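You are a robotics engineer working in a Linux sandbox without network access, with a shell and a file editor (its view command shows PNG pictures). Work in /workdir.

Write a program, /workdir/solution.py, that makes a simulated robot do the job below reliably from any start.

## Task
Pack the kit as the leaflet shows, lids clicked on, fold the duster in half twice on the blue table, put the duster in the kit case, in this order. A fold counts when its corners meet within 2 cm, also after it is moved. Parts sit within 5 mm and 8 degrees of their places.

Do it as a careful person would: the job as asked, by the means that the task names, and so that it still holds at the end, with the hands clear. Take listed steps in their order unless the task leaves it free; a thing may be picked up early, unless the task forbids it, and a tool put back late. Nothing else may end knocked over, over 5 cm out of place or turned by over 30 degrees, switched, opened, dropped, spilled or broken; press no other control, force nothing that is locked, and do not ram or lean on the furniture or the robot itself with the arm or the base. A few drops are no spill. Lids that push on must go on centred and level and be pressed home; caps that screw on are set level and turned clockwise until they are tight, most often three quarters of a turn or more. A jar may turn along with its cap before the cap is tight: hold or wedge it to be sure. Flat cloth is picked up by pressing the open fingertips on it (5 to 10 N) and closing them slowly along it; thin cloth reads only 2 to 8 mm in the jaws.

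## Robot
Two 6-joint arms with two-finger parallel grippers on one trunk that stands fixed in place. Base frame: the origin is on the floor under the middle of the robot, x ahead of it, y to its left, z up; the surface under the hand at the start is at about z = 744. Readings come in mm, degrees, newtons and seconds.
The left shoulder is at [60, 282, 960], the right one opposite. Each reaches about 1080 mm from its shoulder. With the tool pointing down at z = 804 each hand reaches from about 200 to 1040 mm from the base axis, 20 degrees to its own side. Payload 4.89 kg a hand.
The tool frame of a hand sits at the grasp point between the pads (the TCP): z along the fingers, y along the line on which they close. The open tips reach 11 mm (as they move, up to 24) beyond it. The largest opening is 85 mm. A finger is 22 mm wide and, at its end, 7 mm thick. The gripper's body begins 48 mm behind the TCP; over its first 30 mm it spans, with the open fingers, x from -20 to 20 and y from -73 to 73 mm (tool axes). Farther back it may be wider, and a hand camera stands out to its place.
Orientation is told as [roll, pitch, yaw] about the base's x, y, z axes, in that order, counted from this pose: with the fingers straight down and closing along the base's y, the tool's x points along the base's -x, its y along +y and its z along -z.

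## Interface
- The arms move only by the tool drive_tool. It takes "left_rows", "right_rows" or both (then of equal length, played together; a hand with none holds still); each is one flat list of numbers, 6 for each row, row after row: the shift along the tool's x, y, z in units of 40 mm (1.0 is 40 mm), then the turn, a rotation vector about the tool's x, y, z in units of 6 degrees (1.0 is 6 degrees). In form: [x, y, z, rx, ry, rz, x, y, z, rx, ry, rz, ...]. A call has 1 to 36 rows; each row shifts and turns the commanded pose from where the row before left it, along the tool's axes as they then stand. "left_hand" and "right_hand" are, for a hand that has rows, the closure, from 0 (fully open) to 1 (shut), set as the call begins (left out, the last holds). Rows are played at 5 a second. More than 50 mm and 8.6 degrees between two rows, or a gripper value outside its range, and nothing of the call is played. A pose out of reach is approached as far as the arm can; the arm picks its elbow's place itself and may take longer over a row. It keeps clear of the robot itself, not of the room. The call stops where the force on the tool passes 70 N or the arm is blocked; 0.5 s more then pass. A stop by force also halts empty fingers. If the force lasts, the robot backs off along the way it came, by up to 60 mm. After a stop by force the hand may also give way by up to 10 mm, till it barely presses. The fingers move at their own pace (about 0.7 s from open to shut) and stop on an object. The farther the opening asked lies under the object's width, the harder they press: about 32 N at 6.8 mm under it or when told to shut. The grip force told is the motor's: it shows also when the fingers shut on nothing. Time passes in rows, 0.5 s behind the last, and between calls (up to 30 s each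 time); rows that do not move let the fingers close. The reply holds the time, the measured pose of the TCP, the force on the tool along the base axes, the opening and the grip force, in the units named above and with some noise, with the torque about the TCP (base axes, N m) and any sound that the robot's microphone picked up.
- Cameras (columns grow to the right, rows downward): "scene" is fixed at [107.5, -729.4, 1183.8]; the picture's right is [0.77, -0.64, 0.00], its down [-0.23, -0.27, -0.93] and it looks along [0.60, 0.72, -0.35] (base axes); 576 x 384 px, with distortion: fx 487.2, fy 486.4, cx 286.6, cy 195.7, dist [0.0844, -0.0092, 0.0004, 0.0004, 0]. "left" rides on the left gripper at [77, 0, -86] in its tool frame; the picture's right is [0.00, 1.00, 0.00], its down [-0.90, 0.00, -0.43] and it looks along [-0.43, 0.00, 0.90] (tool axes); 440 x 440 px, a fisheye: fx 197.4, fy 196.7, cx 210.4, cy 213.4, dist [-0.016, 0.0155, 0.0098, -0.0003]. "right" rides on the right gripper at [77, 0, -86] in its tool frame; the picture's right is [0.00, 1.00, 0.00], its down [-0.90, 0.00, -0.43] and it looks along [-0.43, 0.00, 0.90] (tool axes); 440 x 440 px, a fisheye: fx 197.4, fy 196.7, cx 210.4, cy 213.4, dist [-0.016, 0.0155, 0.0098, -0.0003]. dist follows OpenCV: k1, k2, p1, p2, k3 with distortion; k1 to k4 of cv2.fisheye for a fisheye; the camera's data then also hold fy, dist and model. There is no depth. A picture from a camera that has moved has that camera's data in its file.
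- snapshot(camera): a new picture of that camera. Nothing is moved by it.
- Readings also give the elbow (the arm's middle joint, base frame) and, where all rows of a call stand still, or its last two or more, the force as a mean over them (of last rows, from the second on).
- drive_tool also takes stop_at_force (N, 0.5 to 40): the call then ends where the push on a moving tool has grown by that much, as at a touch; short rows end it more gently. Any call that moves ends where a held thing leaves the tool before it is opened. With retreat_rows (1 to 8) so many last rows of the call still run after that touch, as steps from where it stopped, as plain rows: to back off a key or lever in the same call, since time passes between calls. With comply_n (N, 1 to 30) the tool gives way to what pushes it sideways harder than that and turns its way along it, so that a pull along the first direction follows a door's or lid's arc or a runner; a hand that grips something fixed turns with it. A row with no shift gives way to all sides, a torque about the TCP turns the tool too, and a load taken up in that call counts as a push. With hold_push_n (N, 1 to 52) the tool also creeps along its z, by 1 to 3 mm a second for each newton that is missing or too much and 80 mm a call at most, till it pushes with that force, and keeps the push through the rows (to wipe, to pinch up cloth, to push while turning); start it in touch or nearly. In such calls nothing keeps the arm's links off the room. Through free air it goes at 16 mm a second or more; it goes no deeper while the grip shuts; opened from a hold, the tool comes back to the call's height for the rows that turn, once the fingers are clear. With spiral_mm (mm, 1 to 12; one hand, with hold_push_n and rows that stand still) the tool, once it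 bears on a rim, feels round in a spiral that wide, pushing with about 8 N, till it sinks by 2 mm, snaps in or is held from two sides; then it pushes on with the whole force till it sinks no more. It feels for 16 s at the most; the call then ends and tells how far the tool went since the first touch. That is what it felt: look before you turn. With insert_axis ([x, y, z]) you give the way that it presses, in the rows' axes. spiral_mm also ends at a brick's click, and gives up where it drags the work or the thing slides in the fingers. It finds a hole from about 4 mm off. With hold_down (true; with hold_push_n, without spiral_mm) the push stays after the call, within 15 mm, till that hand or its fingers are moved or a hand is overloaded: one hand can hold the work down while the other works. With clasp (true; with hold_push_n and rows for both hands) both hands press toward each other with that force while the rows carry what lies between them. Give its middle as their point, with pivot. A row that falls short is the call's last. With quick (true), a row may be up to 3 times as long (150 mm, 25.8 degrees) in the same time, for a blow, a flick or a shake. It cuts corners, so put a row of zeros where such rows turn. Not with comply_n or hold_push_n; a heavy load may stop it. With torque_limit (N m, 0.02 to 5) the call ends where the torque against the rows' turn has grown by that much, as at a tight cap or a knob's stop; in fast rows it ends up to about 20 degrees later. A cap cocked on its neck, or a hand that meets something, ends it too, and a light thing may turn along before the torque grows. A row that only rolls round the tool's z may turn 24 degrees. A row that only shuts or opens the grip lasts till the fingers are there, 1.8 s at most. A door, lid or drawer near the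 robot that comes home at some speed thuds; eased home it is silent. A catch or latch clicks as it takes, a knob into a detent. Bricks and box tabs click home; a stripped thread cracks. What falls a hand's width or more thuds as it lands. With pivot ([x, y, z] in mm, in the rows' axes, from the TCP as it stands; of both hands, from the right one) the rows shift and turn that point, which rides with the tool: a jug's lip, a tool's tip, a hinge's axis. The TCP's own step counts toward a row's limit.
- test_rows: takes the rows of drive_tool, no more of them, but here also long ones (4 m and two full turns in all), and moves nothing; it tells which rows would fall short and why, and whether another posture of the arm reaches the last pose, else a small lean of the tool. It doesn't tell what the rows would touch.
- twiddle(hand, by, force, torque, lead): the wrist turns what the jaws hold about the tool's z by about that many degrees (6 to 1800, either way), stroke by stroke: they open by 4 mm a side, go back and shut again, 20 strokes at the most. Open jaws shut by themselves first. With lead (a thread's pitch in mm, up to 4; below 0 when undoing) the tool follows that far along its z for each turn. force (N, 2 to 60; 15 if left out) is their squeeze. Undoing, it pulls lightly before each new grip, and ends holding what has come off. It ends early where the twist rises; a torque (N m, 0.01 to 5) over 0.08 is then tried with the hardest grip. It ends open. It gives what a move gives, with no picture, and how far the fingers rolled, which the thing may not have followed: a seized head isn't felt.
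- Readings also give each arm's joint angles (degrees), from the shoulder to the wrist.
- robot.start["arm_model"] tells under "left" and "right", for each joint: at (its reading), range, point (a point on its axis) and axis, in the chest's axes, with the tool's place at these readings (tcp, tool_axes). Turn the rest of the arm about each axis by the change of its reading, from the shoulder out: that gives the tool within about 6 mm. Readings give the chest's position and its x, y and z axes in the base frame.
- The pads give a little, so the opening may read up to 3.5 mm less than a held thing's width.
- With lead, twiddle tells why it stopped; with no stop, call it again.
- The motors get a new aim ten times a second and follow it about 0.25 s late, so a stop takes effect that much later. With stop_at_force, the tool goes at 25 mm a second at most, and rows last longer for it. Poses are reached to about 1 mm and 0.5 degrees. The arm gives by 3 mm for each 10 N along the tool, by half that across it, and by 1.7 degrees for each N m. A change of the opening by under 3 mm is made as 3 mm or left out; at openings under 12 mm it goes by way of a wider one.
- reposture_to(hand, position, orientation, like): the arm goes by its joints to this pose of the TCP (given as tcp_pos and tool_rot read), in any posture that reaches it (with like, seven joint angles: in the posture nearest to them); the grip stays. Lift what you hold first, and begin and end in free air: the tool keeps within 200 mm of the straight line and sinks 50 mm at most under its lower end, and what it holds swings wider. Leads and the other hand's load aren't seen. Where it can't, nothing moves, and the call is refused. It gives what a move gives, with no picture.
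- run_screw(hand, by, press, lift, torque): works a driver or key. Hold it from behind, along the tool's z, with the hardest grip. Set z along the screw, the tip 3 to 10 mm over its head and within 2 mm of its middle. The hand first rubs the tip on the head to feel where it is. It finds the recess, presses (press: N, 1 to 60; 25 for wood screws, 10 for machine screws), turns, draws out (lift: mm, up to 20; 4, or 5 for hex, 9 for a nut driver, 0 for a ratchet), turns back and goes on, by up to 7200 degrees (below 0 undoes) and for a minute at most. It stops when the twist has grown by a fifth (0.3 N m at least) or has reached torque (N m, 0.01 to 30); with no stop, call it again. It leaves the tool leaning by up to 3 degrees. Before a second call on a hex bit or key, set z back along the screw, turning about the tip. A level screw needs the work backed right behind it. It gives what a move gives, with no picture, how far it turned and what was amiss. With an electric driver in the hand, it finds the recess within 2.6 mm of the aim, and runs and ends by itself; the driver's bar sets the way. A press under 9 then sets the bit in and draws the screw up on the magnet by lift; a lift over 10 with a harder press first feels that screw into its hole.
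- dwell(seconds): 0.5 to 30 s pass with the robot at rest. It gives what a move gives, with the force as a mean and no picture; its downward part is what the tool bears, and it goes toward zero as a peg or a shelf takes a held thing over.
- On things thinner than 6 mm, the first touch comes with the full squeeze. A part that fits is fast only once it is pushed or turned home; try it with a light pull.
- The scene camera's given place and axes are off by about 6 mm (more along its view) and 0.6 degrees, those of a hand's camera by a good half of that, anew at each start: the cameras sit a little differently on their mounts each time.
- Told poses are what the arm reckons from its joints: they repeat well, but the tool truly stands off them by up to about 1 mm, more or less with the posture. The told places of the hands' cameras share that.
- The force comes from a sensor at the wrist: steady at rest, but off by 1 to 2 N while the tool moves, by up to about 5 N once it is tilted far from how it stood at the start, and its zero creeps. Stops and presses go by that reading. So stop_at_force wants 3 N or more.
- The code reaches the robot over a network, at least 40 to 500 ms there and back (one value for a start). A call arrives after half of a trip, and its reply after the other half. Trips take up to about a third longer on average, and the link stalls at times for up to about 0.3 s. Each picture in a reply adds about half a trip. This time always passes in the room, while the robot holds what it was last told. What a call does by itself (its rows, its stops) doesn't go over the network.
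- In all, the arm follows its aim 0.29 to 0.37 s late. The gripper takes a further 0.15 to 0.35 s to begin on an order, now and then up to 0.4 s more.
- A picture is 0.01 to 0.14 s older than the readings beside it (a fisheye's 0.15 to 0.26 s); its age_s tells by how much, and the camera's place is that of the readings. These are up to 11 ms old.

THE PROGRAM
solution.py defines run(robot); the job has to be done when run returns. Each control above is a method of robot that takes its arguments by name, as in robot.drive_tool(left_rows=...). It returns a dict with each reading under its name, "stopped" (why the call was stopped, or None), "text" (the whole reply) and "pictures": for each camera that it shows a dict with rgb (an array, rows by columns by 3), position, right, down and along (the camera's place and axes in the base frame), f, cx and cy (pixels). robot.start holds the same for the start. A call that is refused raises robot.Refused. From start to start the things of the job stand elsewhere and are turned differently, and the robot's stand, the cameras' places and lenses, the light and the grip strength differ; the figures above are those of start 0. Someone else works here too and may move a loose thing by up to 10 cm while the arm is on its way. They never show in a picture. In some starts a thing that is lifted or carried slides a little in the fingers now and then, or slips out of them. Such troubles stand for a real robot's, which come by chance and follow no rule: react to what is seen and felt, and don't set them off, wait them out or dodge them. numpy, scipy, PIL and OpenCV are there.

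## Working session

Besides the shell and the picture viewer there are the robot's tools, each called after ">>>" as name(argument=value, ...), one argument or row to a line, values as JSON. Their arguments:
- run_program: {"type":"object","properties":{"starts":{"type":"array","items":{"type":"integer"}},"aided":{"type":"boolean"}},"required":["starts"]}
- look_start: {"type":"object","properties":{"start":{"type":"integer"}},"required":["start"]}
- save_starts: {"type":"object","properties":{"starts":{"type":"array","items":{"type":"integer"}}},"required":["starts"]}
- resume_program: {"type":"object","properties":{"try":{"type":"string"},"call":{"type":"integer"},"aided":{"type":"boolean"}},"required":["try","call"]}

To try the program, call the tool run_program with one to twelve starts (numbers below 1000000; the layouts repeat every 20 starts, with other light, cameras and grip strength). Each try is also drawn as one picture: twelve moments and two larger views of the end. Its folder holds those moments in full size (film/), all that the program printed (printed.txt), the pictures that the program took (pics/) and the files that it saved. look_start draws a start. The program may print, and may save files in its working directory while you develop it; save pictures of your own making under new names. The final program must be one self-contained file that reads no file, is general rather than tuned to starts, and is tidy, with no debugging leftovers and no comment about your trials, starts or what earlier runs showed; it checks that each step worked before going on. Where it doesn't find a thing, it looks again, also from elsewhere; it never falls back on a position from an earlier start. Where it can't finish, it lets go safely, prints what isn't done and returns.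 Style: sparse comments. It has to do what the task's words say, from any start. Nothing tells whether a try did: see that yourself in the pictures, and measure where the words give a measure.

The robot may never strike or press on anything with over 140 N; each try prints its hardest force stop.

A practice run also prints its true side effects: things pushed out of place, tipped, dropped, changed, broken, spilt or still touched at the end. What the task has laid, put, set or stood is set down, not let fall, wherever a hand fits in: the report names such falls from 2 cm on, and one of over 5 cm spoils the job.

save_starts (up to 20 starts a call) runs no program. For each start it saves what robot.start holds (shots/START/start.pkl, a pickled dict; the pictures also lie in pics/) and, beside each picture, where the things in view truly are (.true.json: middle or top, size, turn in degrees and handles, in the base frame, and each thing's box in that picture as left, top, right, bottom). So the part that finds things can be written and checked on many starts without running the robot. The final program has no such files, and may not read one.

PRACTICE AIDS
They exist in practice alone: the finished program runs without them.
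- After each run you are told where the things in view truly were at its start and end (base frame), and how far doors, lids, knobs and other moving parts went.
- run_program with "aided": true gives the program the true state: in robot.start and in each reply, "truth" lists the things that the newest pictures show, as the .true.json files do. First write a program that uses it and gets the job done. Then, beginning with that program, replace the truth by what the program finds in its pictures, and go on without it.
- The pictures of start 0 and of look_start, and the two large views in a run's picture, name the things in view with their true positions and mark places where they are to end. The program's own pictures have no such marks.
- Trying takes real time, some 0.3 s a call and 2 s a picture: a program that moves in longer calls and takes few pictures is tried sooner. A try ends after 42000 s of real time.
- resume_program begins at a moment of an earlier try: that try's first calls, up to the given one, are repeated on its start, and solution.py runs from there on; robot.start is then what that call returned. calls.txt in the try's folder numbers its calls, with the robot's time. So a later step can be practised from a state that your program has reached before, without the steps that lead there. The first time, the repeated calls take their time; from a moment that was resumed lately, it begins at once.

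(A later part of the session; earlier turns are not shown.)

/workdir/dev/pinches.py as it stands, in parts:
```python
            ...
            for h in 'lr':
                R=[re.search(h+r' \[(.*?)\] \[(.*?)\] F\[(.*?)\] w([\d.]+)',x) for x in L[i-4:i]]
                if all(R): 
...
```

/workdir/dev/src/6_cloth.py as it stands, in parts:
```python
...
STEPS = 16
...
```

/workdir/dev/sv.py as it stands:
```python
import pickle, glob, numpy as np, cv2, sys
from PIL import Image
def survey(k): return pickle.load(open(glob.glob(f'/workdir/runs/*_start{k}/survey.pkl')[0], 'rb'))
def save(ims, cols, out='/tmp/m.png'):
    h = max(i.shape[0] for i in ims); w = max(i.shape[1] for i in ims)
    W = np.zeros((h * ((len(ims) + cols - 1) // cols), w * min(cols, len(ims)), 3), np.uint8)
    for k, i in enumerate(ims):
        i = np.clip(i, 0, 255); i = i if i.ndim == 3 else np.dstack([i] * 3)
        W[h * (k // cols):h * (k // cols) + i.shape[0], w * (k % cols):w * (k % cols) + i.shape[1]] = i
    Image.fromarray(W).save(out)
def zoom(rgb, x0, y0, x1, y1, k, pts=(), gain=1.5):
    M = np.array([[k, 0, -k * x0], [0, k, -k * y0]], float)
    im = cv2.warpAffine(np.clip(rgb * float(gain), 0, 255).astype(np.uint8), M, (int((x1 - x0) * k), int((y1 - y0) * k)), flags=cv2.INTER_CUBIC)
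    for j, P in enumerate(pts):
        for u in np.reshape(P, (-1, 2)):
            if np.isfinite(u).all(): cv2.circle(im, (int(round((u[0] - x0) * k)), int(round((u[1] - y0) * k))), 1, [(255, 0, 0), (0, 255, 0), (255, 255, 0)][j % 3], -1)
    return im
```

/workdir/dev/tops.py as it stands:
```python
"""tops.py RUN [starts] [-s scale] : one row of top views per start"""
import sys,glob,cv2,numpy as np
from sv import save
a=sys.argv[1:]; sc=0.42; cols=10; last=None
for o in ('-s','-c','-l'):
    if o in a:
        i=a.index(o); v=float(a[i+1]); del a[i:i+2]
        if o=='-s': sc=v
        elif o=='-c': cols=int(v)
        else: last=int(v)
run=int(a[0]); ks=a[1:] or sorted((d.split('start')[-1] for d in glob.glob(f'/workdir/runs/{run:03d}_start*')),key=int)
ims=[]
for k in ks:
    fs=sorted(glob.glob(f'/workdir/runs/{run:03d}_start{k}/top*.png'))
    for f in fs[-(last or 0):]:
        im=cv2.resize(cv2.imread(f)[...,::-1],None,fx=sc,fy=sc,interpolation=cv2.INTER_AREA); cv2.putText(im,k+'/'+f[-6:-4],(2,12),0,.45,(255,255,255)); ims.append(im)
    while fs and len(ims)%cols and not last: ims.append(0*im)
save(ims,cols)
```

>>> run_program(
  starts=[101,72,73,74,75,76,77,78,79,80,84,85],
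  aided=true,
)

```text
start 101: the program ran to its end; ended at 1355 s after 569 calls; force stops 0; side effects: none; picture: runs/046_start101/film.png
truly, at the start (base frame, mm): kit case middle [505.0, -304.0, 755.0], turned -7.0 degrees; cleaner bottle middle [279.0, 344.0, 792.0], turned -115.0 degrees; suede brush middle [378.0, 441.0, 760.0], turned 18.0 degrees; brown cream jar middle [420.0, 230.0, 764.0], turned 57.0 degrees; black cream jar middle [583.0, 37.0, 764.0], turned -106.0 degrees; bottle cap middle [406.0, 552.0, 755.0], turned -115.0 degrees; brown jar lid middle [310.0, -22.0, 749.0], turned 93.0 degrees; black jar lid middle [431.0, -18.0, 749.0], turned 61.0 degrees; duster middle [544.0, 387.0, 764.0], its own corners [[471.0, 454.0, 746.0], [528.0, 376.0, 743.0], [500.0, 349.0, 780.0], [600.0, 489.0, 743.0]], 28% lying open; blue table top [592.0, 63.0, 743.0], turned -93.0 degrees; kit case top [499.0, -352.0, 747.0], turned -7.0 degrees; kit leaflet middle [813.0, -101.0, 869.0], turned -89.0 degrees
truly, at the end (base frame, mm): kit case middle [505.0, -304.0, 755.0], turned -7.0 degrees; cleaner bottle middle [414.0, -164.0, 785.0], turned -179.0 degrees; suede brush middle [625.0, -216.0, 770.0], turned -7.0 degrees; brown cream jar middle [478.0, -195.0, 774.0], turned 0.0 degrees; black cream jar middle [555.0, -204.0, 774.0], turned -124.0 degrees; bottle cap middle [413.0, -122.0, 785.0], turned -179.0 degrees; brown jar lid middle [478.0, -195.0, 793.0], turned 45.0 degrees; black jar lid middle [555.0, -204.0, 793.0], turned 20.0 degrees; duster middle [492.0, 41.0, 744.0], its own corners [[646.0, 178.0, 748.0], [366.0, 184.0, 750.0], [336.0, -98.0, 743.0], [630.0, -116.0, 743.0]], 99% lying open; blue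 table top [592.0, 63.0, 743.0], turned -93.0 degrees; kit case top [499.0, -352.0, 747.0], turned -7.0 degrees; kit leaflet middle [813.0, -101.0, 869.0], turned -89.0 degrees
Not done: the duster is not folded and in the case

start 72: the program ran to its end; ended at 1622 s after 592 calls; force stops 0; side effects: none; picture: runs/046_start72/film.png
truly, at the start (base frame, mm): kit case middle [756.0, -90.0, 745.0], turned -144.0 degrees; cleaner bottle middle [614.0, 278.0, 777.0], turned 52.0 degrees; suede brush middle [744.0, 566.0, 749.0], turned 68.0 degrees; brown cream jar middle [639.0, 149.0, 752.0], turned -116.0 degrees; black cream jar middle [541.0, 294.0, 752.0], turned 170.0 degrees; bottle cap middle [500.0, 533.0, 744.0], turned 34.0 degrees; brown jar lid middle [632.0, 441.0, 739.0], turned 56.0 degrees; black jar lid middle [536.0, 385.0, 739.0], turned 42.0 degrees; duster middle [885.0, 431.0, 753.0], its own corners [[797.0, 468.0, 743.0], [870.0, 416.0, 738.0], [848.0, 374.0, 738.0], [907.0, 542.0, 734.0]], 25% lying open; blue table top [866.0, 133.0, 733.0], turned -84.0 degrees; kit case top [730.0, -55.0, 737.0], turned -144.0 degrees
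truly, at the end (base frame, mm): kit case middle [756.0, -89.0, 745.0], turned -144.0 degrees; cleaner bottle middle [890.0, -106.0, 787.0], turned 63.0 degrees; suede brush middle [734.0, -220.0, 758.0], turned 37.0 degrees; brown cream jar middle [841.0, -144.0, 761.0], turned -98.0 degrees; black cream jar middle [787.0, -182.0, 761.0], turned -119.0 degrees; bottle cap middle [890.0, -106.0, 825.0], turned 12.0 degrees; brown jar lid middle [841.0, -144.0, 779.0], turned 111.0 degrees; black jar lid middle [787.0, -182.0, 779.0], turned 100.0 degrees; duster middle [698.0, 268.0, 736.0], its own corners [[567.0, 108.0, 734.0], [547.0, 342.0, 735.0], [806.0, 424.0, 743.0], [854.0, 151.0, 734.0]], 88% lying open; blue table top [866.0, 133.0, 733.0], turned -84.0 degrees; kit case top [730.0, -54.0, 737.0], turned -144.0 degrees; kit leaflet middle [1059.0, 43.0, 862.0], turned -80.0 degrees
Not done: the duster is not folded and in the case

start 73: the program ran to its end; ended at 895 s after 357 calls; force stops 0; side effects: none; picture: runs/046_start73/film.png
truly, at the start (base frame, mm): kit case middle [697.0, -186.0, 757.0], turned -16.0 degrees; cleaner bottle middle [605.0, 537.0, 790.0], turned -17.0 degrees; suede brush middle [515.0, 393.0, 761.0], turned -120.0 degrees; brown cream jar middle [582.0, 606.0, 764.0], turned -148.0 degrees; black cream jar middle [580.0, 238.0, 764.0], turned -26.0 degrees; bottle cap middle [510.0, 133.0, 756.0], turned -77.0 degrees; brown jar lid middle [670.0, 192.0, 751.0], turned -172.0 degrees; black jar lid middle [493.0, 64.0, 751.0], turned -125.0 degrees; duster middle [752.0, 364.0, 769.0], its own corners [[684.0, 423.0, 751.0], [744.0, 366.0, 746.0], [701.0, 311.0, 762.0], [799.0, 465.0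, 746.0]], 24% lying open; blue table top [764.0, 85.0, 745.0], turned -87.0 degrees; kit case top [685.0, -229.0, 749.0], turned -16.0 degrees
truly, at the end (base frame, mm): kit case middle [698.0, -184.0, 757.0], turned -16.0 degrees; cleaner bottle middle [630.0, -67.0, 799.0], turned -83.0 degrees; suede brush middle [816.0, -119.0, 770.0], turned -16.0 degrees; brown cream jar middle [689.0, -83.0, 774.0], turned -108.0 degrees; black cream jar middle [755.0, -102.0, 774.0], turned -71.0 degrees; bottle cap middle [630.0, -67.0, 838.0], turned -133.0 degrees; brown jar lid middle [689.0, -83.0, 791.0], turned 135.0 degrees; black jar lid middle [755.0, -102.0, 791.0], turned 173.0 degrees; duster middle [687.0, -226.0, 752.0], its own corners [[774.0, -179.0, 752.0], [772.0, -182.0, 753.0], [768.0, -176.0, 755.0], [772.0, -179.0, 750.0]], 27% lying open; blue table top [764.0, 85.0, 745.0], turned -87.0 degrees; kit case top [686.0, -226.0, 749.0], turned -16.0 degrees; kit leaflet middle [999.0, -103.0, 889.0], turned -90.0 degrees

start 74: the program ran to its end; ended at 1355 s after 565 calls; force stops 0; side effects: none; picture: runs/046_start74/film.png
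truly, at the start (base frame, mm): kit case middle [701.0, -441.0, 748.0], turned 106.0 degrees; cleaner bottle middle [572.0, 152.0, 782.0], turned 91.0 degrees; suede brush middle [468.0, 249.0, 752.0], turned -121.0 degrees; brown cream jar middle [578.0, -37.0, 756.0], turned -69.0 degrees; black cream jar middle [667.0, -61.0, 756.0], turned -167.0 degrees; bottle cap middle [607.0, 343.0, 747.0], turned -115.0 degrees; brown jar lid middle [587.0, -176.0, 742.0], turned 144.0 degrees; black jar lid middle [474.0, 27.0, 742.0], turned 68.0 degrees; duster middle [766.0, 168.0, 757.0], its own corners [[677.0, 182.0, 751.0], [719.0, 156.0, 737.0], [766.0, 93.0, 749.0], [795.0, 255.0, 737.0]], 22% lying open; blue table top [768.0, -133.0, 736.0], turned -89.0 degrees; kit case top [744.0, -428.0, 740.0], turned 106.0 degrees
truly, at the end (base frame, mm): kit case middle [701.0, -441.0, 748.0], turned 106.0 degrees; cleaner bottle middle [636.0, -566.0, 792.0], turned -22.0 degrees; suede brush middle [581.0, -372.0, 762.0], turned -74.0 degrees; brown cream jar middle [617.0, -504.0, 765.0], turned -160.0 degrees; black cream jar middle [599.0, -436.0, 765.0], turned 99.0 degrees; bottle cap middle [636.0, -566.0, 832.0], turned 138.0 degrees; brown jar lid middle [617.0, -504.0, 783.0], turned 57.0 degrees; black jar lid middle [599.0, -436.0, 783.0], turned -41.0 degrees; duster middle [670.0, 1.0, 737.0], its own corners [[526.0, -149.0, 738.0], [819.0, -145.0, 740.0], [815.0, 149.0, 737.0], [534.0, 136.0, 747.0]], 99% lying open; blue table top [768.0, -133.0, 736.0], turned -89.0 degrees; kit case top [745.0, -429.0, 740.0], turned 106.0 degrees; kit leaflet middle [992.0, -295.0, 863.0], turned -90.0 degrees
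Not done: the duster is not folded and in the case

start 75: the program ran to its end; ended at 1152 s after 464 calls; force stops 0; side effects: none; picture: runs/046_start75/film.png
truly, at the start (base frame, mm): kit case middle [539.0, -520.0, 758.0], turned -109.0 degrees; cleaner bottle middle [655.0, 263.0, 796.0], turned 35.0 degrees; suede brush middle [486.0, 274.0, 763.0], turned 175.0 degrees; brown cream jar middle [429.0, -8.0, 767.0], turned 111.0 degrees; black cream jar middle [546.0, -156.0, 767.0], turned -8.0 degrees; bottle cap middle [478.0, 110.0, 758.0], turned 86.0 degrees; brown jar lid middle [525.0, -235.0, 752.0], turned -155.0 degrees; black jar lid middle [577.0, -65.0, 752.0], turned 174.0 degrees; duster middle [767.0, 90.0, 767.0], its own corners [[706.0, 166.0, 752.0], [763.0, 99.0, 746.0], [714.0, 52.0, 778.0], [832.0, 184.0, 746.0]], 27% lying open; blue table top [721.0, -182.0, 745.0], turned -96.0 degrees; kit case top [492.0, -504.0, 750.0], turned -109.0 degrees; kit leaflet middle [941.0, -451.0, 869.0], turned -98.0 degrees
truly, at the end (base frame, mm): kit case middle [541.0, -517.0, 758.0], turned -110.0 degrees; cleaner bottle middle [679.0, -446.0, 807.0], turned 93.0 degrees; suede brush middle [605.0, -654.0, 774.0], turned 70.0 degrees; brown cream jar middle [657.0, -514.0, 778.0], turned -16.0 degrees; black cream jar middle [630.0, -586.0, 778.0], turned -154.0 degrees; bottle cap middle [679.0, -446.0, 850.0], turned 113.0 degrees; brown jar lid middle [657.0, -514.0, 797.0], turned 88.0 degrees; black jar lid middle [630.0, -586.0, 797.0], turned 42.0 degrees; duster middle [491.0, -501.0, 755.0], its own corners [[446.0, -416.0, 751.0], [459.0, -407.0, 753.0], [458.0, -409.0, 755.0], [456.0, -412.0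, 757.0]], 27% lying open; blue table top [721.0, -182.0, 745.0], turned -96.0 degrees; kit case top [495.0, -500.0, 750.0], turned -110.0 degrees; kit leaflet middle [941.0, -451.0, 869.0], turned -98.0 degrees

start 76: the program ran to its end; ended at 1378 s after 557 calls; force stops 0; side effects: none; picture: runs/046_start76/film.png
truly, at the start (base frame, mm): kit case middle [657.0, -190.0, 751.0], turned 9.0 degrees; cleaner bottle middle [452.0, 490.0, 785.0], turned -8.0 degrees; suede brush middle [571.0, 188.0, 755.0], turned -33.0 degrees; brown cream jar middle [445.0, -46.0, 759.0], turned 169.0 degrees; black cream jar middle [422.0, 344.0, 759.0], turned -11.0 degrees; bottle cap middle [527.0, 298.0, 751.0], turned -2.0 degrees; brown jar lid middle [449.0, 203.0, 745.0], turned -71.0 degrees; black jar lid middle [557.0, 50.0, 745.0], turned 149.0 degrees; duster middle [728.0, 293.0, 760.0], its own corners [[661.0, 368.0, 746.0], [715.0, 307.0, 740.0], [681.0, 241.0, 771.0], [804.0, 386.0, 740.0]], 29% lying open; blue table top [740.0, 9.0, 739.0], turned -86.0 degrees; kit case top [663.0, -235.0, 743.0], turned 9.0 degrees; kit leaflet middle [964.0, -181.0, 871.0], turned -93.0 degrees
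truly, at the end (base frame, mm): kit case middle [657.0, -191.0, 751.0], turned 8.0 degrees; cleaner bottle middle [542.0, -110.0, 795.0], turned -50.0 degrees; suede brush middle [742.0, -81.0, 765.0], turned 8.0 degrees; brown cream jar middle [607.0, -101.0, 769.0], turned 175.0 degrees; black cream jar middle [677.0, -90.0, 769.0], turned -36.0 degrees; bottle cap middle [542.0, -110.0, 835.0], turned -50.0 degrees; brown jar lid middle [607.0, -101.0, 787.0], turned 176.0 degrees; black jar lid middle [677.0, -90.0, 787.0], turned 127.0 degrees; duster middle [578.0, 155.0, 743.0], its own corners [[664.0, 291.0, 740.0], [436.0, 285.0, 742.0], [450.0, -4.0, 741.0], [695.0, 34.0, 740.0]], 87% lying open; blue table top [740.0, 9.0, 739.0], turned -86.0 degrees; kit case top [664.0, -235.0, 743.0], turned 8.0 degrees
Not done: the duster is not folded and in the case

start 77: the program ran to its end; ended at 1290 s after 579 calls; force stops 0; side effects: none; picture: runs/046_start77/film.png
truly, at the start (base frame, mm): kit case middle [768.0, -219.0, 744.0], turned 99.0 degrees; cleaner bottle middle [592.0, 349.0, 780.0], turned 148.0 degrees; suede brush middle [632.0, 505.0, 749.0], turned -55.0 degrees; brown cream jar middle [642.0, 7.0, 752.0], turned -16.0 degrees; black cream jar middle [680.0, 161.0, 752.0], turned -81.0 degrees; bottle cap middle [675.0, 390.0, 744.0], turned -51.0 degrees; brown jar lid middle [817.0, 79.0, 738.0], turned 176.0 degrees; black jar lid middle [865.0, -9.0, 738.0], turned -125.0 degrees; duster middle [879.0, 311.0, 754.0], its own corners [[813.0, 385.0, 744.0], [859.0, 303.0, 733.0], [829.0, 276.0, 752.0], [944.0, 406.0, 733.0]], 25% lying open; blue table top [877.0, 33.0, 732.0], turned -85.0 degrees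; kit case top [814.0, -212.0, 736.0], turned 99.0 degrees
truly, at the end (base frame, mm): kit case middle [771.0, -219.0, 744.0], turned 99.0 degrees; cleaner bottle middle [689.0, -337.0, 790.0], turned 35.0 degrees; suede brush middle [655.0, -133.0, 759.0], turned -81.0 degrees; brown cream jar middle [679.0, -275.0, 763.0], turned -105.0 degrees; black cream jar middle [668.0, -200.0, 763.0], turned 179.0 degrees; bottle cap middle [689.0, -337.0, 831.0], turned -164.0 degrees; brown jar lid middle [679.0, -275.0, 781.0], turned 87.0 degrees; black jar lid middle [668.0, -200.0, 781.0], turned 107.0 degrees; duster middle [617.0, 92.0, 736.0], its own corners [[528.0, 48.0, 743.0], [529.0, 47.0, 733.0], [530.0, 51.0, 736.0], [525.0, 57.0, 740.0]], 26% lying open; blue table top [877.0, 33.0, 732.0], turned -85.0 degrees; kit case top [817.0, -212.0, 736.0], turned 99.0 degrees; kit leaflet middle [1074.0, -231.0, 873.0], turned -89.0 degrees
Not done: the duster is not folded and in the case

start 78: the program ran to its end; ended at 920 s after 389 calls; force stops 0; side effects: none; picture: runs/046_start78/film.png
truly, at the start (base frame, mm): kit case middle [776.0, -159.0, 747.0], turned 126.0 degrees; cleaner bottle middle [650.0, 249.0, 782.0], turned 166.0 degrees; suede brush middle [879.0, 456.0, 751.0], turned -130.0 degrees; brown cream jar middle [613.0, 383.0, 755.0], turned -104.0 degrees; black cream jar middle [768.0, 122.0, 755.0], turned 20.0 degrees; bottle cap middle [527.0, 337.0, 746.0], turned -172.0 degrees; brown jar lid middle [682.0, 563.0, 741.0], turned -135.0 degrees; black jar lid middle [609.0, 141.0, 741.0], turned -33.0 degrees; duster middle [903.0, 325.0, 755.0], its own corners [[828.0, 403.0, 755.0], [889.0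, 330.0, 736.0], [850.0, 279.0, 766.0], [973.0, 420.0, 737.0]], 28% lying open; blue table top [880.0, 35.0, 735.0], turned -87.0 degrees; kit case top [813.0, -132.0, 739.0], turned 126.0 degrees
truly, at the end (base frame, mm): kit case middle [778.0, -159.0, 747.0], turned 126.0 degrees; cleaner bottle middle [760.0, -301.0, 792.0], turned 93.0 degrees; suede brush middle [637.0, -134.0, 761.0], turned -54.0 degrees; brown cream jar middle [721.0, -248.0, 765.0], turned 162.0 degrees; black cream jar middle [680.0, -192.0, 765.0], turned -28.0 degrees; bottle cap middle [760.0, -301.0, 832.0], turned 85.0 degrees; brown jar lid middle [721.0, -248.0, 783.0], turned 124.0 degrees; black jar lid middle [680.0, -192.0, 783.0], turned -124.0 degrees; duster middle [817.0, -125.0, 742.0], its own corners [[824.0, -28.0, 740.0], [830.0, -28.0, 743.0], [832.0, -28.0, 745.0], [835.0, -40.0, 750.0]], 27% lying open; blue table top [880.0, 35.0, 735.0], turned -87.0 degrees; kit case top [814.0, -132.0, 739.0], turned 126.0 degrees; kit leaflet middle [1111.0, -109.0, 871.0], turned -93.0 degrees

start 79: the program ran to its end; ended at 1124 s after 484 calls; force stops 0; side effects: none; picture: runs/046_start79/film.png
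truly, at the start (base frame, mm): kit case middle [756.0, -327.0, 743.0], turned 77.0 degrees; cleaner bottle middle [516.0, 277.0, 777.0], turned -144.0 degrees; suede brush middle [764.0, -107.0, 748.0], turned 48.0 degrees; brown cream jar middle [528.0, -94.0, 751.0], turned 71.0 degrees; black cream jar middle [617.0, 314.0, 751.0], turned 75.0 degrees; bottle cap middle [590.0, 83.0, 743.0], turned 4.0 degrees; brown jar lid middle [616.0, 182.0, 738.0], turned -65.0 degrees; black jar lid middle [649.0, -77.0, 738.0], turned -163.0 degrees; duster middle [799.0, 224.0, 753.0], its own corners [[707.0, 264.0, 737.0], [763.0, 203.0, 736.0], [773.0, 169.0, 752.0], [884.0, 326.0, 733.0]], 26% lying open; blue table top [820.0, -118.0, 732.0], turned -88.0 degrees; kit case top [799.0, -336.0, 736.0], turned 77.0 degrees
truly, at the end (base frame, mm): kit case middle [758.0, -327.0, 743.0], turned 77.0 degrees; cleaner bottle middle [645.0, -404.0, 787.0], turned -113.0 degrees; suede brush middle [687.0, -211.0, 757.0], turned 78.0 degrees; brown cream jar middle [658.0, -342.0, 761.0], turned 140.0 degrees; black cream jar middle [674.0, -275.0, 761.0], turned 163.0 degrees; bottle cap middle [645.0, -404.0, 826.0], turned 49.0 degrees; brown jar lid middle [658.0, -342.0, 778.0], turned -26.0 degrees; black jar lid middle [674.0, -275.0, 778.0], turned -95.0 degrees; duster middle [801.0, -344.0, 741.0], its own corners [[742.0, -269.0, 743.0], [741.0, -268.0, 737.0], [752.0, -256.0, 737.0], [755.0, -256.0, 740.0]], 27% lying open; blue table top [820.0, -118.0, 732.0], turned -88.0 degrees; kit case top [801.0, -337.0, 736.0], turned 77.0 degrees; kit leaflet middle [1064.0, -346.0, 862.0], turned -86.0 degrees
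Not done: the duster is not folded and in the case

start 80: the program ran to its end; ended at 947 s after 365 calls; force stops 0; side effects: none; picture: runs/046_start80/film.png
truly, at the start (base frame, mm): kit case middle [675.0, -247.0, 755.0], turned -24.0 degrees; cleaner bottle middle [567.0, 92.0, 788.0], turned -39.0 degrees; suede brush middle [522.0, 364.0, 760.0], turned -90.0 degrees; brown cream jar middle [545.0, 181.0, 763.0], turned 136.0 degrees; black cream jar middle [627.0, -17.0, 763.0], turned -140.0 degrees; bottle cap middle [759.0, 98.0, 755.0], turned -77.0 degrees; brown jar lid middle [510.0, 271.0, 750.0], turned 9.0 degrees; black jar lid middle [748.0, 8.0, 750.0], turned -51.0 degrees; duster middle [761.0, 336.0, 765.0], its own corners [[684.0, 399.0, 749.0], [746.0, 334.0, 745.0], [716.0, 282.0, 745.0], [852.0, 423.0, 745.0]], 28% lying open; blue table top [781.0, -2.0, 744.0], turned -87.0 degrees; kit case top [657.0, -286.0, 748.0], turned -24.0 degrees
truly, at the end (base frame, mm): kit case middle [667.0, -240.0, 755.0], turned -24.0 degrees; cleaner bottle middle [616.0, -116.0, 797.0], turned 2.0 degrees; suede brush middle [790.0, -194.0, 769.0], turned -25.0 degrees; brown cream jar middle [673.0, -142.0, 772.0], turned 59.0 degrees; black cream jar middle [734.0, -169.0, 772.0], turned 143.0 degrees; bottle cap middle [616.0, -116.0, 835.0], turned -128.0 degrees; brown jar lid middle [673.0, -142.0, 789.0], turned -72.0 degrees; black jar lid middle [734.0, -169.0, 789.0], turned -107.0 degrees; duster middle [652.0, -277.0, 751.0], its own corners [[744.0, -242.0, 753.0], [743.0, -243.0, 755.0], [740.0, -239.0, 756.0], [743.0, -241.0, 752.0]], 27% lying open; blue table top [781.0, -2.0, 744.0], turned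 -87.0 degrees; kit case top [650.0, -279.0, 748.0], turned -24.0 degrees; kit leaflet middle [1003.0, -207.0, 880.0], turned -91.0 degrees

start 84: the program ran to its end; ended at 1032 s after 425 calls; force stops 0; side effects: none; picture: runs/046_start84/film.png
truly, at the start (base frame, mm): kit case middle [803.0, -214.0, 752.0], turned -158.0 degrees; cleaner bottle middle [645.0, 476.0, 788.0], turned 167.0 degrees; suede brush middle [594.0, 182.0, 757.0], turned -117.0 degrees; brown cream jar middle [841.0, 65.0, 760.0], turned -145.0 degrees; black cream jar middle [601.0, 4.0, 760.0], turned -58.0 degrees; bottle cap middle [648.0, 271.0, 752.0], turned 152.0 degrees; brown jar lid middle [715.0, 41.0, 746.0], turned -133.0 degrees; black jar lid middle [720.0, 459.0, 746.0], turned -165.0 degrees; duster middle [897.0, 207.0, 759.0], its own corners [[814.0, 250.0, 747.0], [884.0, 214.0, 741.0], [859.0, 152.0, 761.0], [931.0, 322.0, 741.0]], 26% lying open; blue table top [917.0, -38.0, 740.0], turned -84.0 degrees; kit case top [785.0, -171.0, 744.0], turned -158.0 degrees
truly, at the end (base frame, mm): kit case middle [803.0, -214.0, 752.0], turned -158.0 degrees; cleaner bottle middle [941.0, -268.0, 798.0], turned 146.0 degrees; suede brush middle [747.0, -349.0, 767.0], turned -158.0 degrees; brown cream jar middle [879.0, -293.0, 770.0], turned 158.0 degrees; black cream jar middle [812.0, -320.0, 770.0], turned -62.0 degrees; bottle cap middle [941.0, -268.0, 840.0], turned 147.0 degrees; brown jar lid middle [879.0, -293.0, 789.0], turned -94.0 degrees; black jar lid middle [812.0, -320.0, 789.0], turned 83.0 degrees; duster middle [798.0, -174.0, 750.0], its own corners [[709.0, -133.0, 746.0], [708.0, -143.0, 751.0], [705.0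, -155.0, 746.0], [702.0, -139.0, 746.0]], 27% lying open; blue table top [917.0, -38.0, 740.0], turned -84.0 degrees; kit case top [786.0, -171.0, 744.0], turned -158.0 degrees; kit leaflet middle [1101.0, -231.0, 873.0], turned -81.0 degrees

start 85: the program ran to its end; ended at 1093 s after 444 calls; force stops 0; side effects: none; picture: runs/046_start85/film.png
truly, at the start (base frame, mm): kit case middle [730.0, -323.0, 745.0], turned 95.0 degrees; cleaner bottle middle [535.0, 423.0, 780.0], turned 145.0 degrees; suede brush middle [744.0, 88.0, 750.0], turned 158.0 degrees; brown cream jar middle [726.0, -58.0, 753.0], turned 168.0 degrees; black cream jar middle [679.0, 221.0, 753.0], turned -53.0 degrees; bottle cap middle [618.0, 407.0, 745.0], turned 0.0 degrees; brown jar lid middle [670.0, 303.0, 739.0], turned 174.0 degrees; black jar lid middle [575.0, 9.0, 739.0], turned 84.0 degrees; duster middle [862.0, 288.0, 752.0], its own corners [[774.0, 338.0, 740.0], [855.0, 296.0, 734.0], [915.0, 146.0, 734.0], [893.0, 404.0, 734.0]], 33% lying open; blue table top [850.0, 19.0, 733.0], turned -84.0 degrees; kit case top [775.0, -319.0, 737.0], turned 95.0 degrees
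truly, at the end (base frame, mm): kit case middle [731.0, -322.0, 745.0], turned 95.0 degrees; cleaner bottle middle [644.0, -433.0, 789.0], turned 27.0 degrees; suede brush middle [625.0, -230.0, 759.0], turned 95.0 degrees; brown cream jar middle [639.0, -367.0, 763.0], turned 86.0 degrees; black cream jar middle [633.0, -296.0, 763.0], turned -95.0 degrees; bottle cap middle [644.0, -433.0, 829.0], turned -119.0 degrees; brown jar lid middle [639.0, -367.0, 781.0], turned 63.0 degrees; black jar lid middle [633.0, -296.0, 781.0], turned -29.0 degrees; duster middle [773.0, -320.0, 741.0], its own corners [[697.0, -262.0, 740.0], [703.0, -254.0, 742.0], [704.0, -254.0, 744.0], [704.0, -255.0, 745.0]], 27% lying open; blue table top [850.0, 19.0, 733.0], turned -84.0 degrees; kit case top [777.0, -318.0, 737.0], turned 95.0 degrees; kit leaflet middle [1078.0, -55.0, 874.0], turned -80.0 degrees
```

```bash
cd /workdir
cat > dev/cs.py <<'E'
"""cs.py RUN [starts]: compact cloth story"""
import sys,glob,re
run=int(sys.argv[1]); ks=sys.argv[2:] or sorted((d.split('start')[-1] for d in glob.glob(f'/workdir/runs/{run:03d}_start*')),key=int)
nums=lambda l:[[round(float(x)) for x in g.replace(',',' ').split()] for g in re.findall(r'\[([^\[\]]*?)\]',l)]
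for k in ks:
    out=[]; fol=False
    for l in open(f'/workdir/runs/{run:03d}_start{k}/log.txt'):
        w=l.split()
        if not w: continue
        d=sorted(int(x) for x in re.findall(r'\d\d:(\d+)',l)); gap=d and (d[-1] if d[-1]<100 else d[1])
        if w[0]=='SHEET': out.append('|%s'%w[1]+(' <%s>'%gap if fol else ' %d'%(int(w[3])/860)))
        elif w[0]=='PLAN': out.append(w[1][:2]); fol=w[1] in('fold','stow')
        elif w[0]=='WIDTH' and fol: out.append('w'+re.search(r'\[(.*?)\]',l)[1].replace(' ',''))
        elif w[0]=='FLAT': out.append('F('+' '.join(a+str(max(n)) for a,n in zip('rmzo',nums(l)))+')')
        elif w[0]=='HANG': out.append('s%d'%float(w[2]) if w[1]=='span' else w[1][0]+'%s'%gap)
        elif w[0]=='TROUBLE': out.append('!!'+' '.join(w[2:])[:50]+'!!')
    print(k,*out)
E
python3 dev/cs.py 46; cd dev; python3 tops.py 46 101 72 74 76 77 -s .45 -c 8
```

```text
72 |0 22 dr |1 45 sp s101 |2 50 sp s-183 |3 87 sp s259 |4 98 sp s-257 |5 98 sp s258 |6 99 F(r3 m8 z4 o6) fo w2.3,2.3 h9 |7 <7> fo w3.2,2.3 h82 |8 <41> dr |9 31 sp s105 |10 41 sp s-252 |11 41 dr |12 36 sp s-115 |13 66 sp s235 |14 85 sp s-231 |15 82 sp s233
73 |0 23 dr |1 49 sp s179 |2 53 sp s-198 |3 91 sp s258 |4 99 F(r12 m5 z3 o6) |5 99 F(r3 m4 z3 o5) fo w2.9,2.4 h7 |6 <2> fo w3.2,6.7 h23 |7 <6> |8 <7> st w4.0 c9 u7 l8 |9 <8> |10 <7>
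74 |0 20 dr |1 39 sp s158 |2 67 sp s141 |3 75 sp s-218 |4 76 sp s261 |5 93 sp s259 |6 100 F(r5 m18 z14 o18) sp s259 |7 99 sp s258 |8 100 F(r6 m17 z13 o17) sp s259 |9 100 F(r4 m18 z13 o19) sp s257 |10 100 F(r5 m17 z13 o18) sp s259 |11 98 sp s262 |12 100 F(r4 m17 z12 o17) sp s260 |13 100 F(r4 m18 z13 o18) sp s259 |14 100 F(r5 m16 z12 o17) sp s261 |15 99 sp s261
75 !!jar the black jar is not where it was!! !!jar the black jar does not go in!! !!jar stopped in row 9 (right hand): the held thing !! !!stopped in row 13 (right hand): the held thing lef!! !!stopped in row 22 (right hand): the held thing lef!! !!stopped in row 6 (right hand): the held thing left!! |0 25 dr |1 56 sp s150 |2 68 sp s-183 |3 74 sp s262 |4 93 sp s261 |5 99 F(r5 m6 z2 o4) fo w2.3,2.3 h6 |6 <7> fo w4.2,6.1 h19 |7 <16> |8 <18> st w4.2 c19 u18 l18 |9 <16> |10 <15>
76 !!lid stopped in row 18 (right hand): the held thing!! !!stopped in row 6 (right hand): the held thing left!! |0 29 dr |1 44 sp s118 |2 50 sp s252 |3 59 dr |4 44 sp s183 |5 64 sp s-246 |6 85 sp s254 |7 93 sp s263 |8 99 F(r3 m10 z10 o14) fo w2.3,2.3 h26 |9 <23> fo w4.3,2.0 h23 |10 <29> dr |11 34 sp s240 |12 90 sp s229 |13 82 F(r9 m4 z2 o29) |14 82 sp s242 |15 84 sp s-216
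77 !!lid the black lid is not where it was!! |0 24 dr |1 57 sp s195 |2 86 sp s-246 |3 96 sp s253 |4 93 sp s254 |5 93 sp s-259 |6 99 F(r4 m5 z11 o4) fo w2.8,2.4 h10 |7 <8> fo w4.8,2.4 h18 |8 <25> dr !!stopped in row 16 (left hand): the held thing left!! |9 26 sp s-136 |10 34 sp s125 |11 52 dr |12 38 sp s183 |13 73 sp s-253 |14 98 F(r3 m6 z4 o4) fo w2.8,2.4 h6 |15 <5> fo w3.6,6.0 h34
78 !!jar the brown jar is not where it was!! |0 26 dr |1 46 sp s220 |2 74 sp s-228 |3 94 F(r5 m11 z15 o18) sp s253 |4 99 F(r3 m5 z16 o9) fo w2.4,2.8 h16 |5 <19> fo w5.6,3.6 h20 |6 <24> |7 <27> st w4.0 c14 u13 l10 |8 <19> |9 <19>
79 |0 25 dr |1 32 sp s253 |2 47 sp !!stopped in row 3 (left hand): the held thing left !! |3 19 dr |4 31 sp s119 |5 35 sp s-170 |6 55 dr |7 37 sp s156 |8 66 sp s265 |9 95 sp s257 |10 97 sp s259 |11 100 F(r4 m5 z15 o7) fo w2.2,2.2 h23 |12 <19> fo w3.3,3.3 h53 |13 <20> |14 <21> st w4.1 c19 u19 l23 |15 <19>
80 !!jar the black jar is not where it was!! !!the bottle is not home!! !!the bottle had fallen over!! |0 27 dr |1 60 sp s183 |2 78 sp s256 |3 99 F(r3 m9 z2 o6) fo w2.7,2.4 h13 |4 <9> fo w5.3,6.0 h17 |5 <9> |6 <9> st w4.1 c11 u9 l9 |7 <5> |8 <5>
84 !!jar stopped in row 7 (right hand): the held thing !! !!lid stopped in row 22 (left hand): the held thing !! !!lid stopped in row 17 (right hand): the held thing!! !!stopped in row 22 (right hand): the held thing lef!! |0 24 dr |1 55 sp s106 |2 50 sp s250 |3 99 sp s-264 |4 100 F(r2 m5 z8 o5) fo w2.4,2.9 h16 |5 <3> fo w3.2,2.9 h23 |6 <27> |7 <27> |8 <27> st w4.0 c27 u6 l32 |9 <22> |10 <22>
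85 |0 32 dr |1 50 sp s242 |2 82 sp s230 |3 98 F(r3 m13 z8 o31) sp s259 |4 95 sp s253 |5 93 sp s245 |6 96 sp s-253 |7 100 F(r4 m5 z4 o3) fo w3.0,2.3 h19 |8 <4> fo w4.2,5.7 h14 |9 <12> |10 <13> st w4.2 c16 u16 l15 |11 <11> |12 <11>
101 |0 20 dr |1 33 sp s146 |2 43 sp s110 |3 71 sp s128 |4 75 sp s244 |5 99 F(r7 m11 z13 o19) |6 99 F(r3 m11 z10 o19) sp s257 |7 100 F(r4 m13 z9 o18) sp s262 |8 100 F(r3 m13 z8 o18) sp s258 |9 100 F(r4 m13 z8 o18) sp s262 |10 100 F(r3 m12 z8 o17) sp s257 |11 100 F(r4 m13 z8 o18) sp s260 |12 100 F(r2 m12 z8 o18) sp s257 |13 99 sp s257 |14 100 F(r3 m12 z8 o17) sp s256 |15 100 F(r5 m12 z8 o18) sp s261
```

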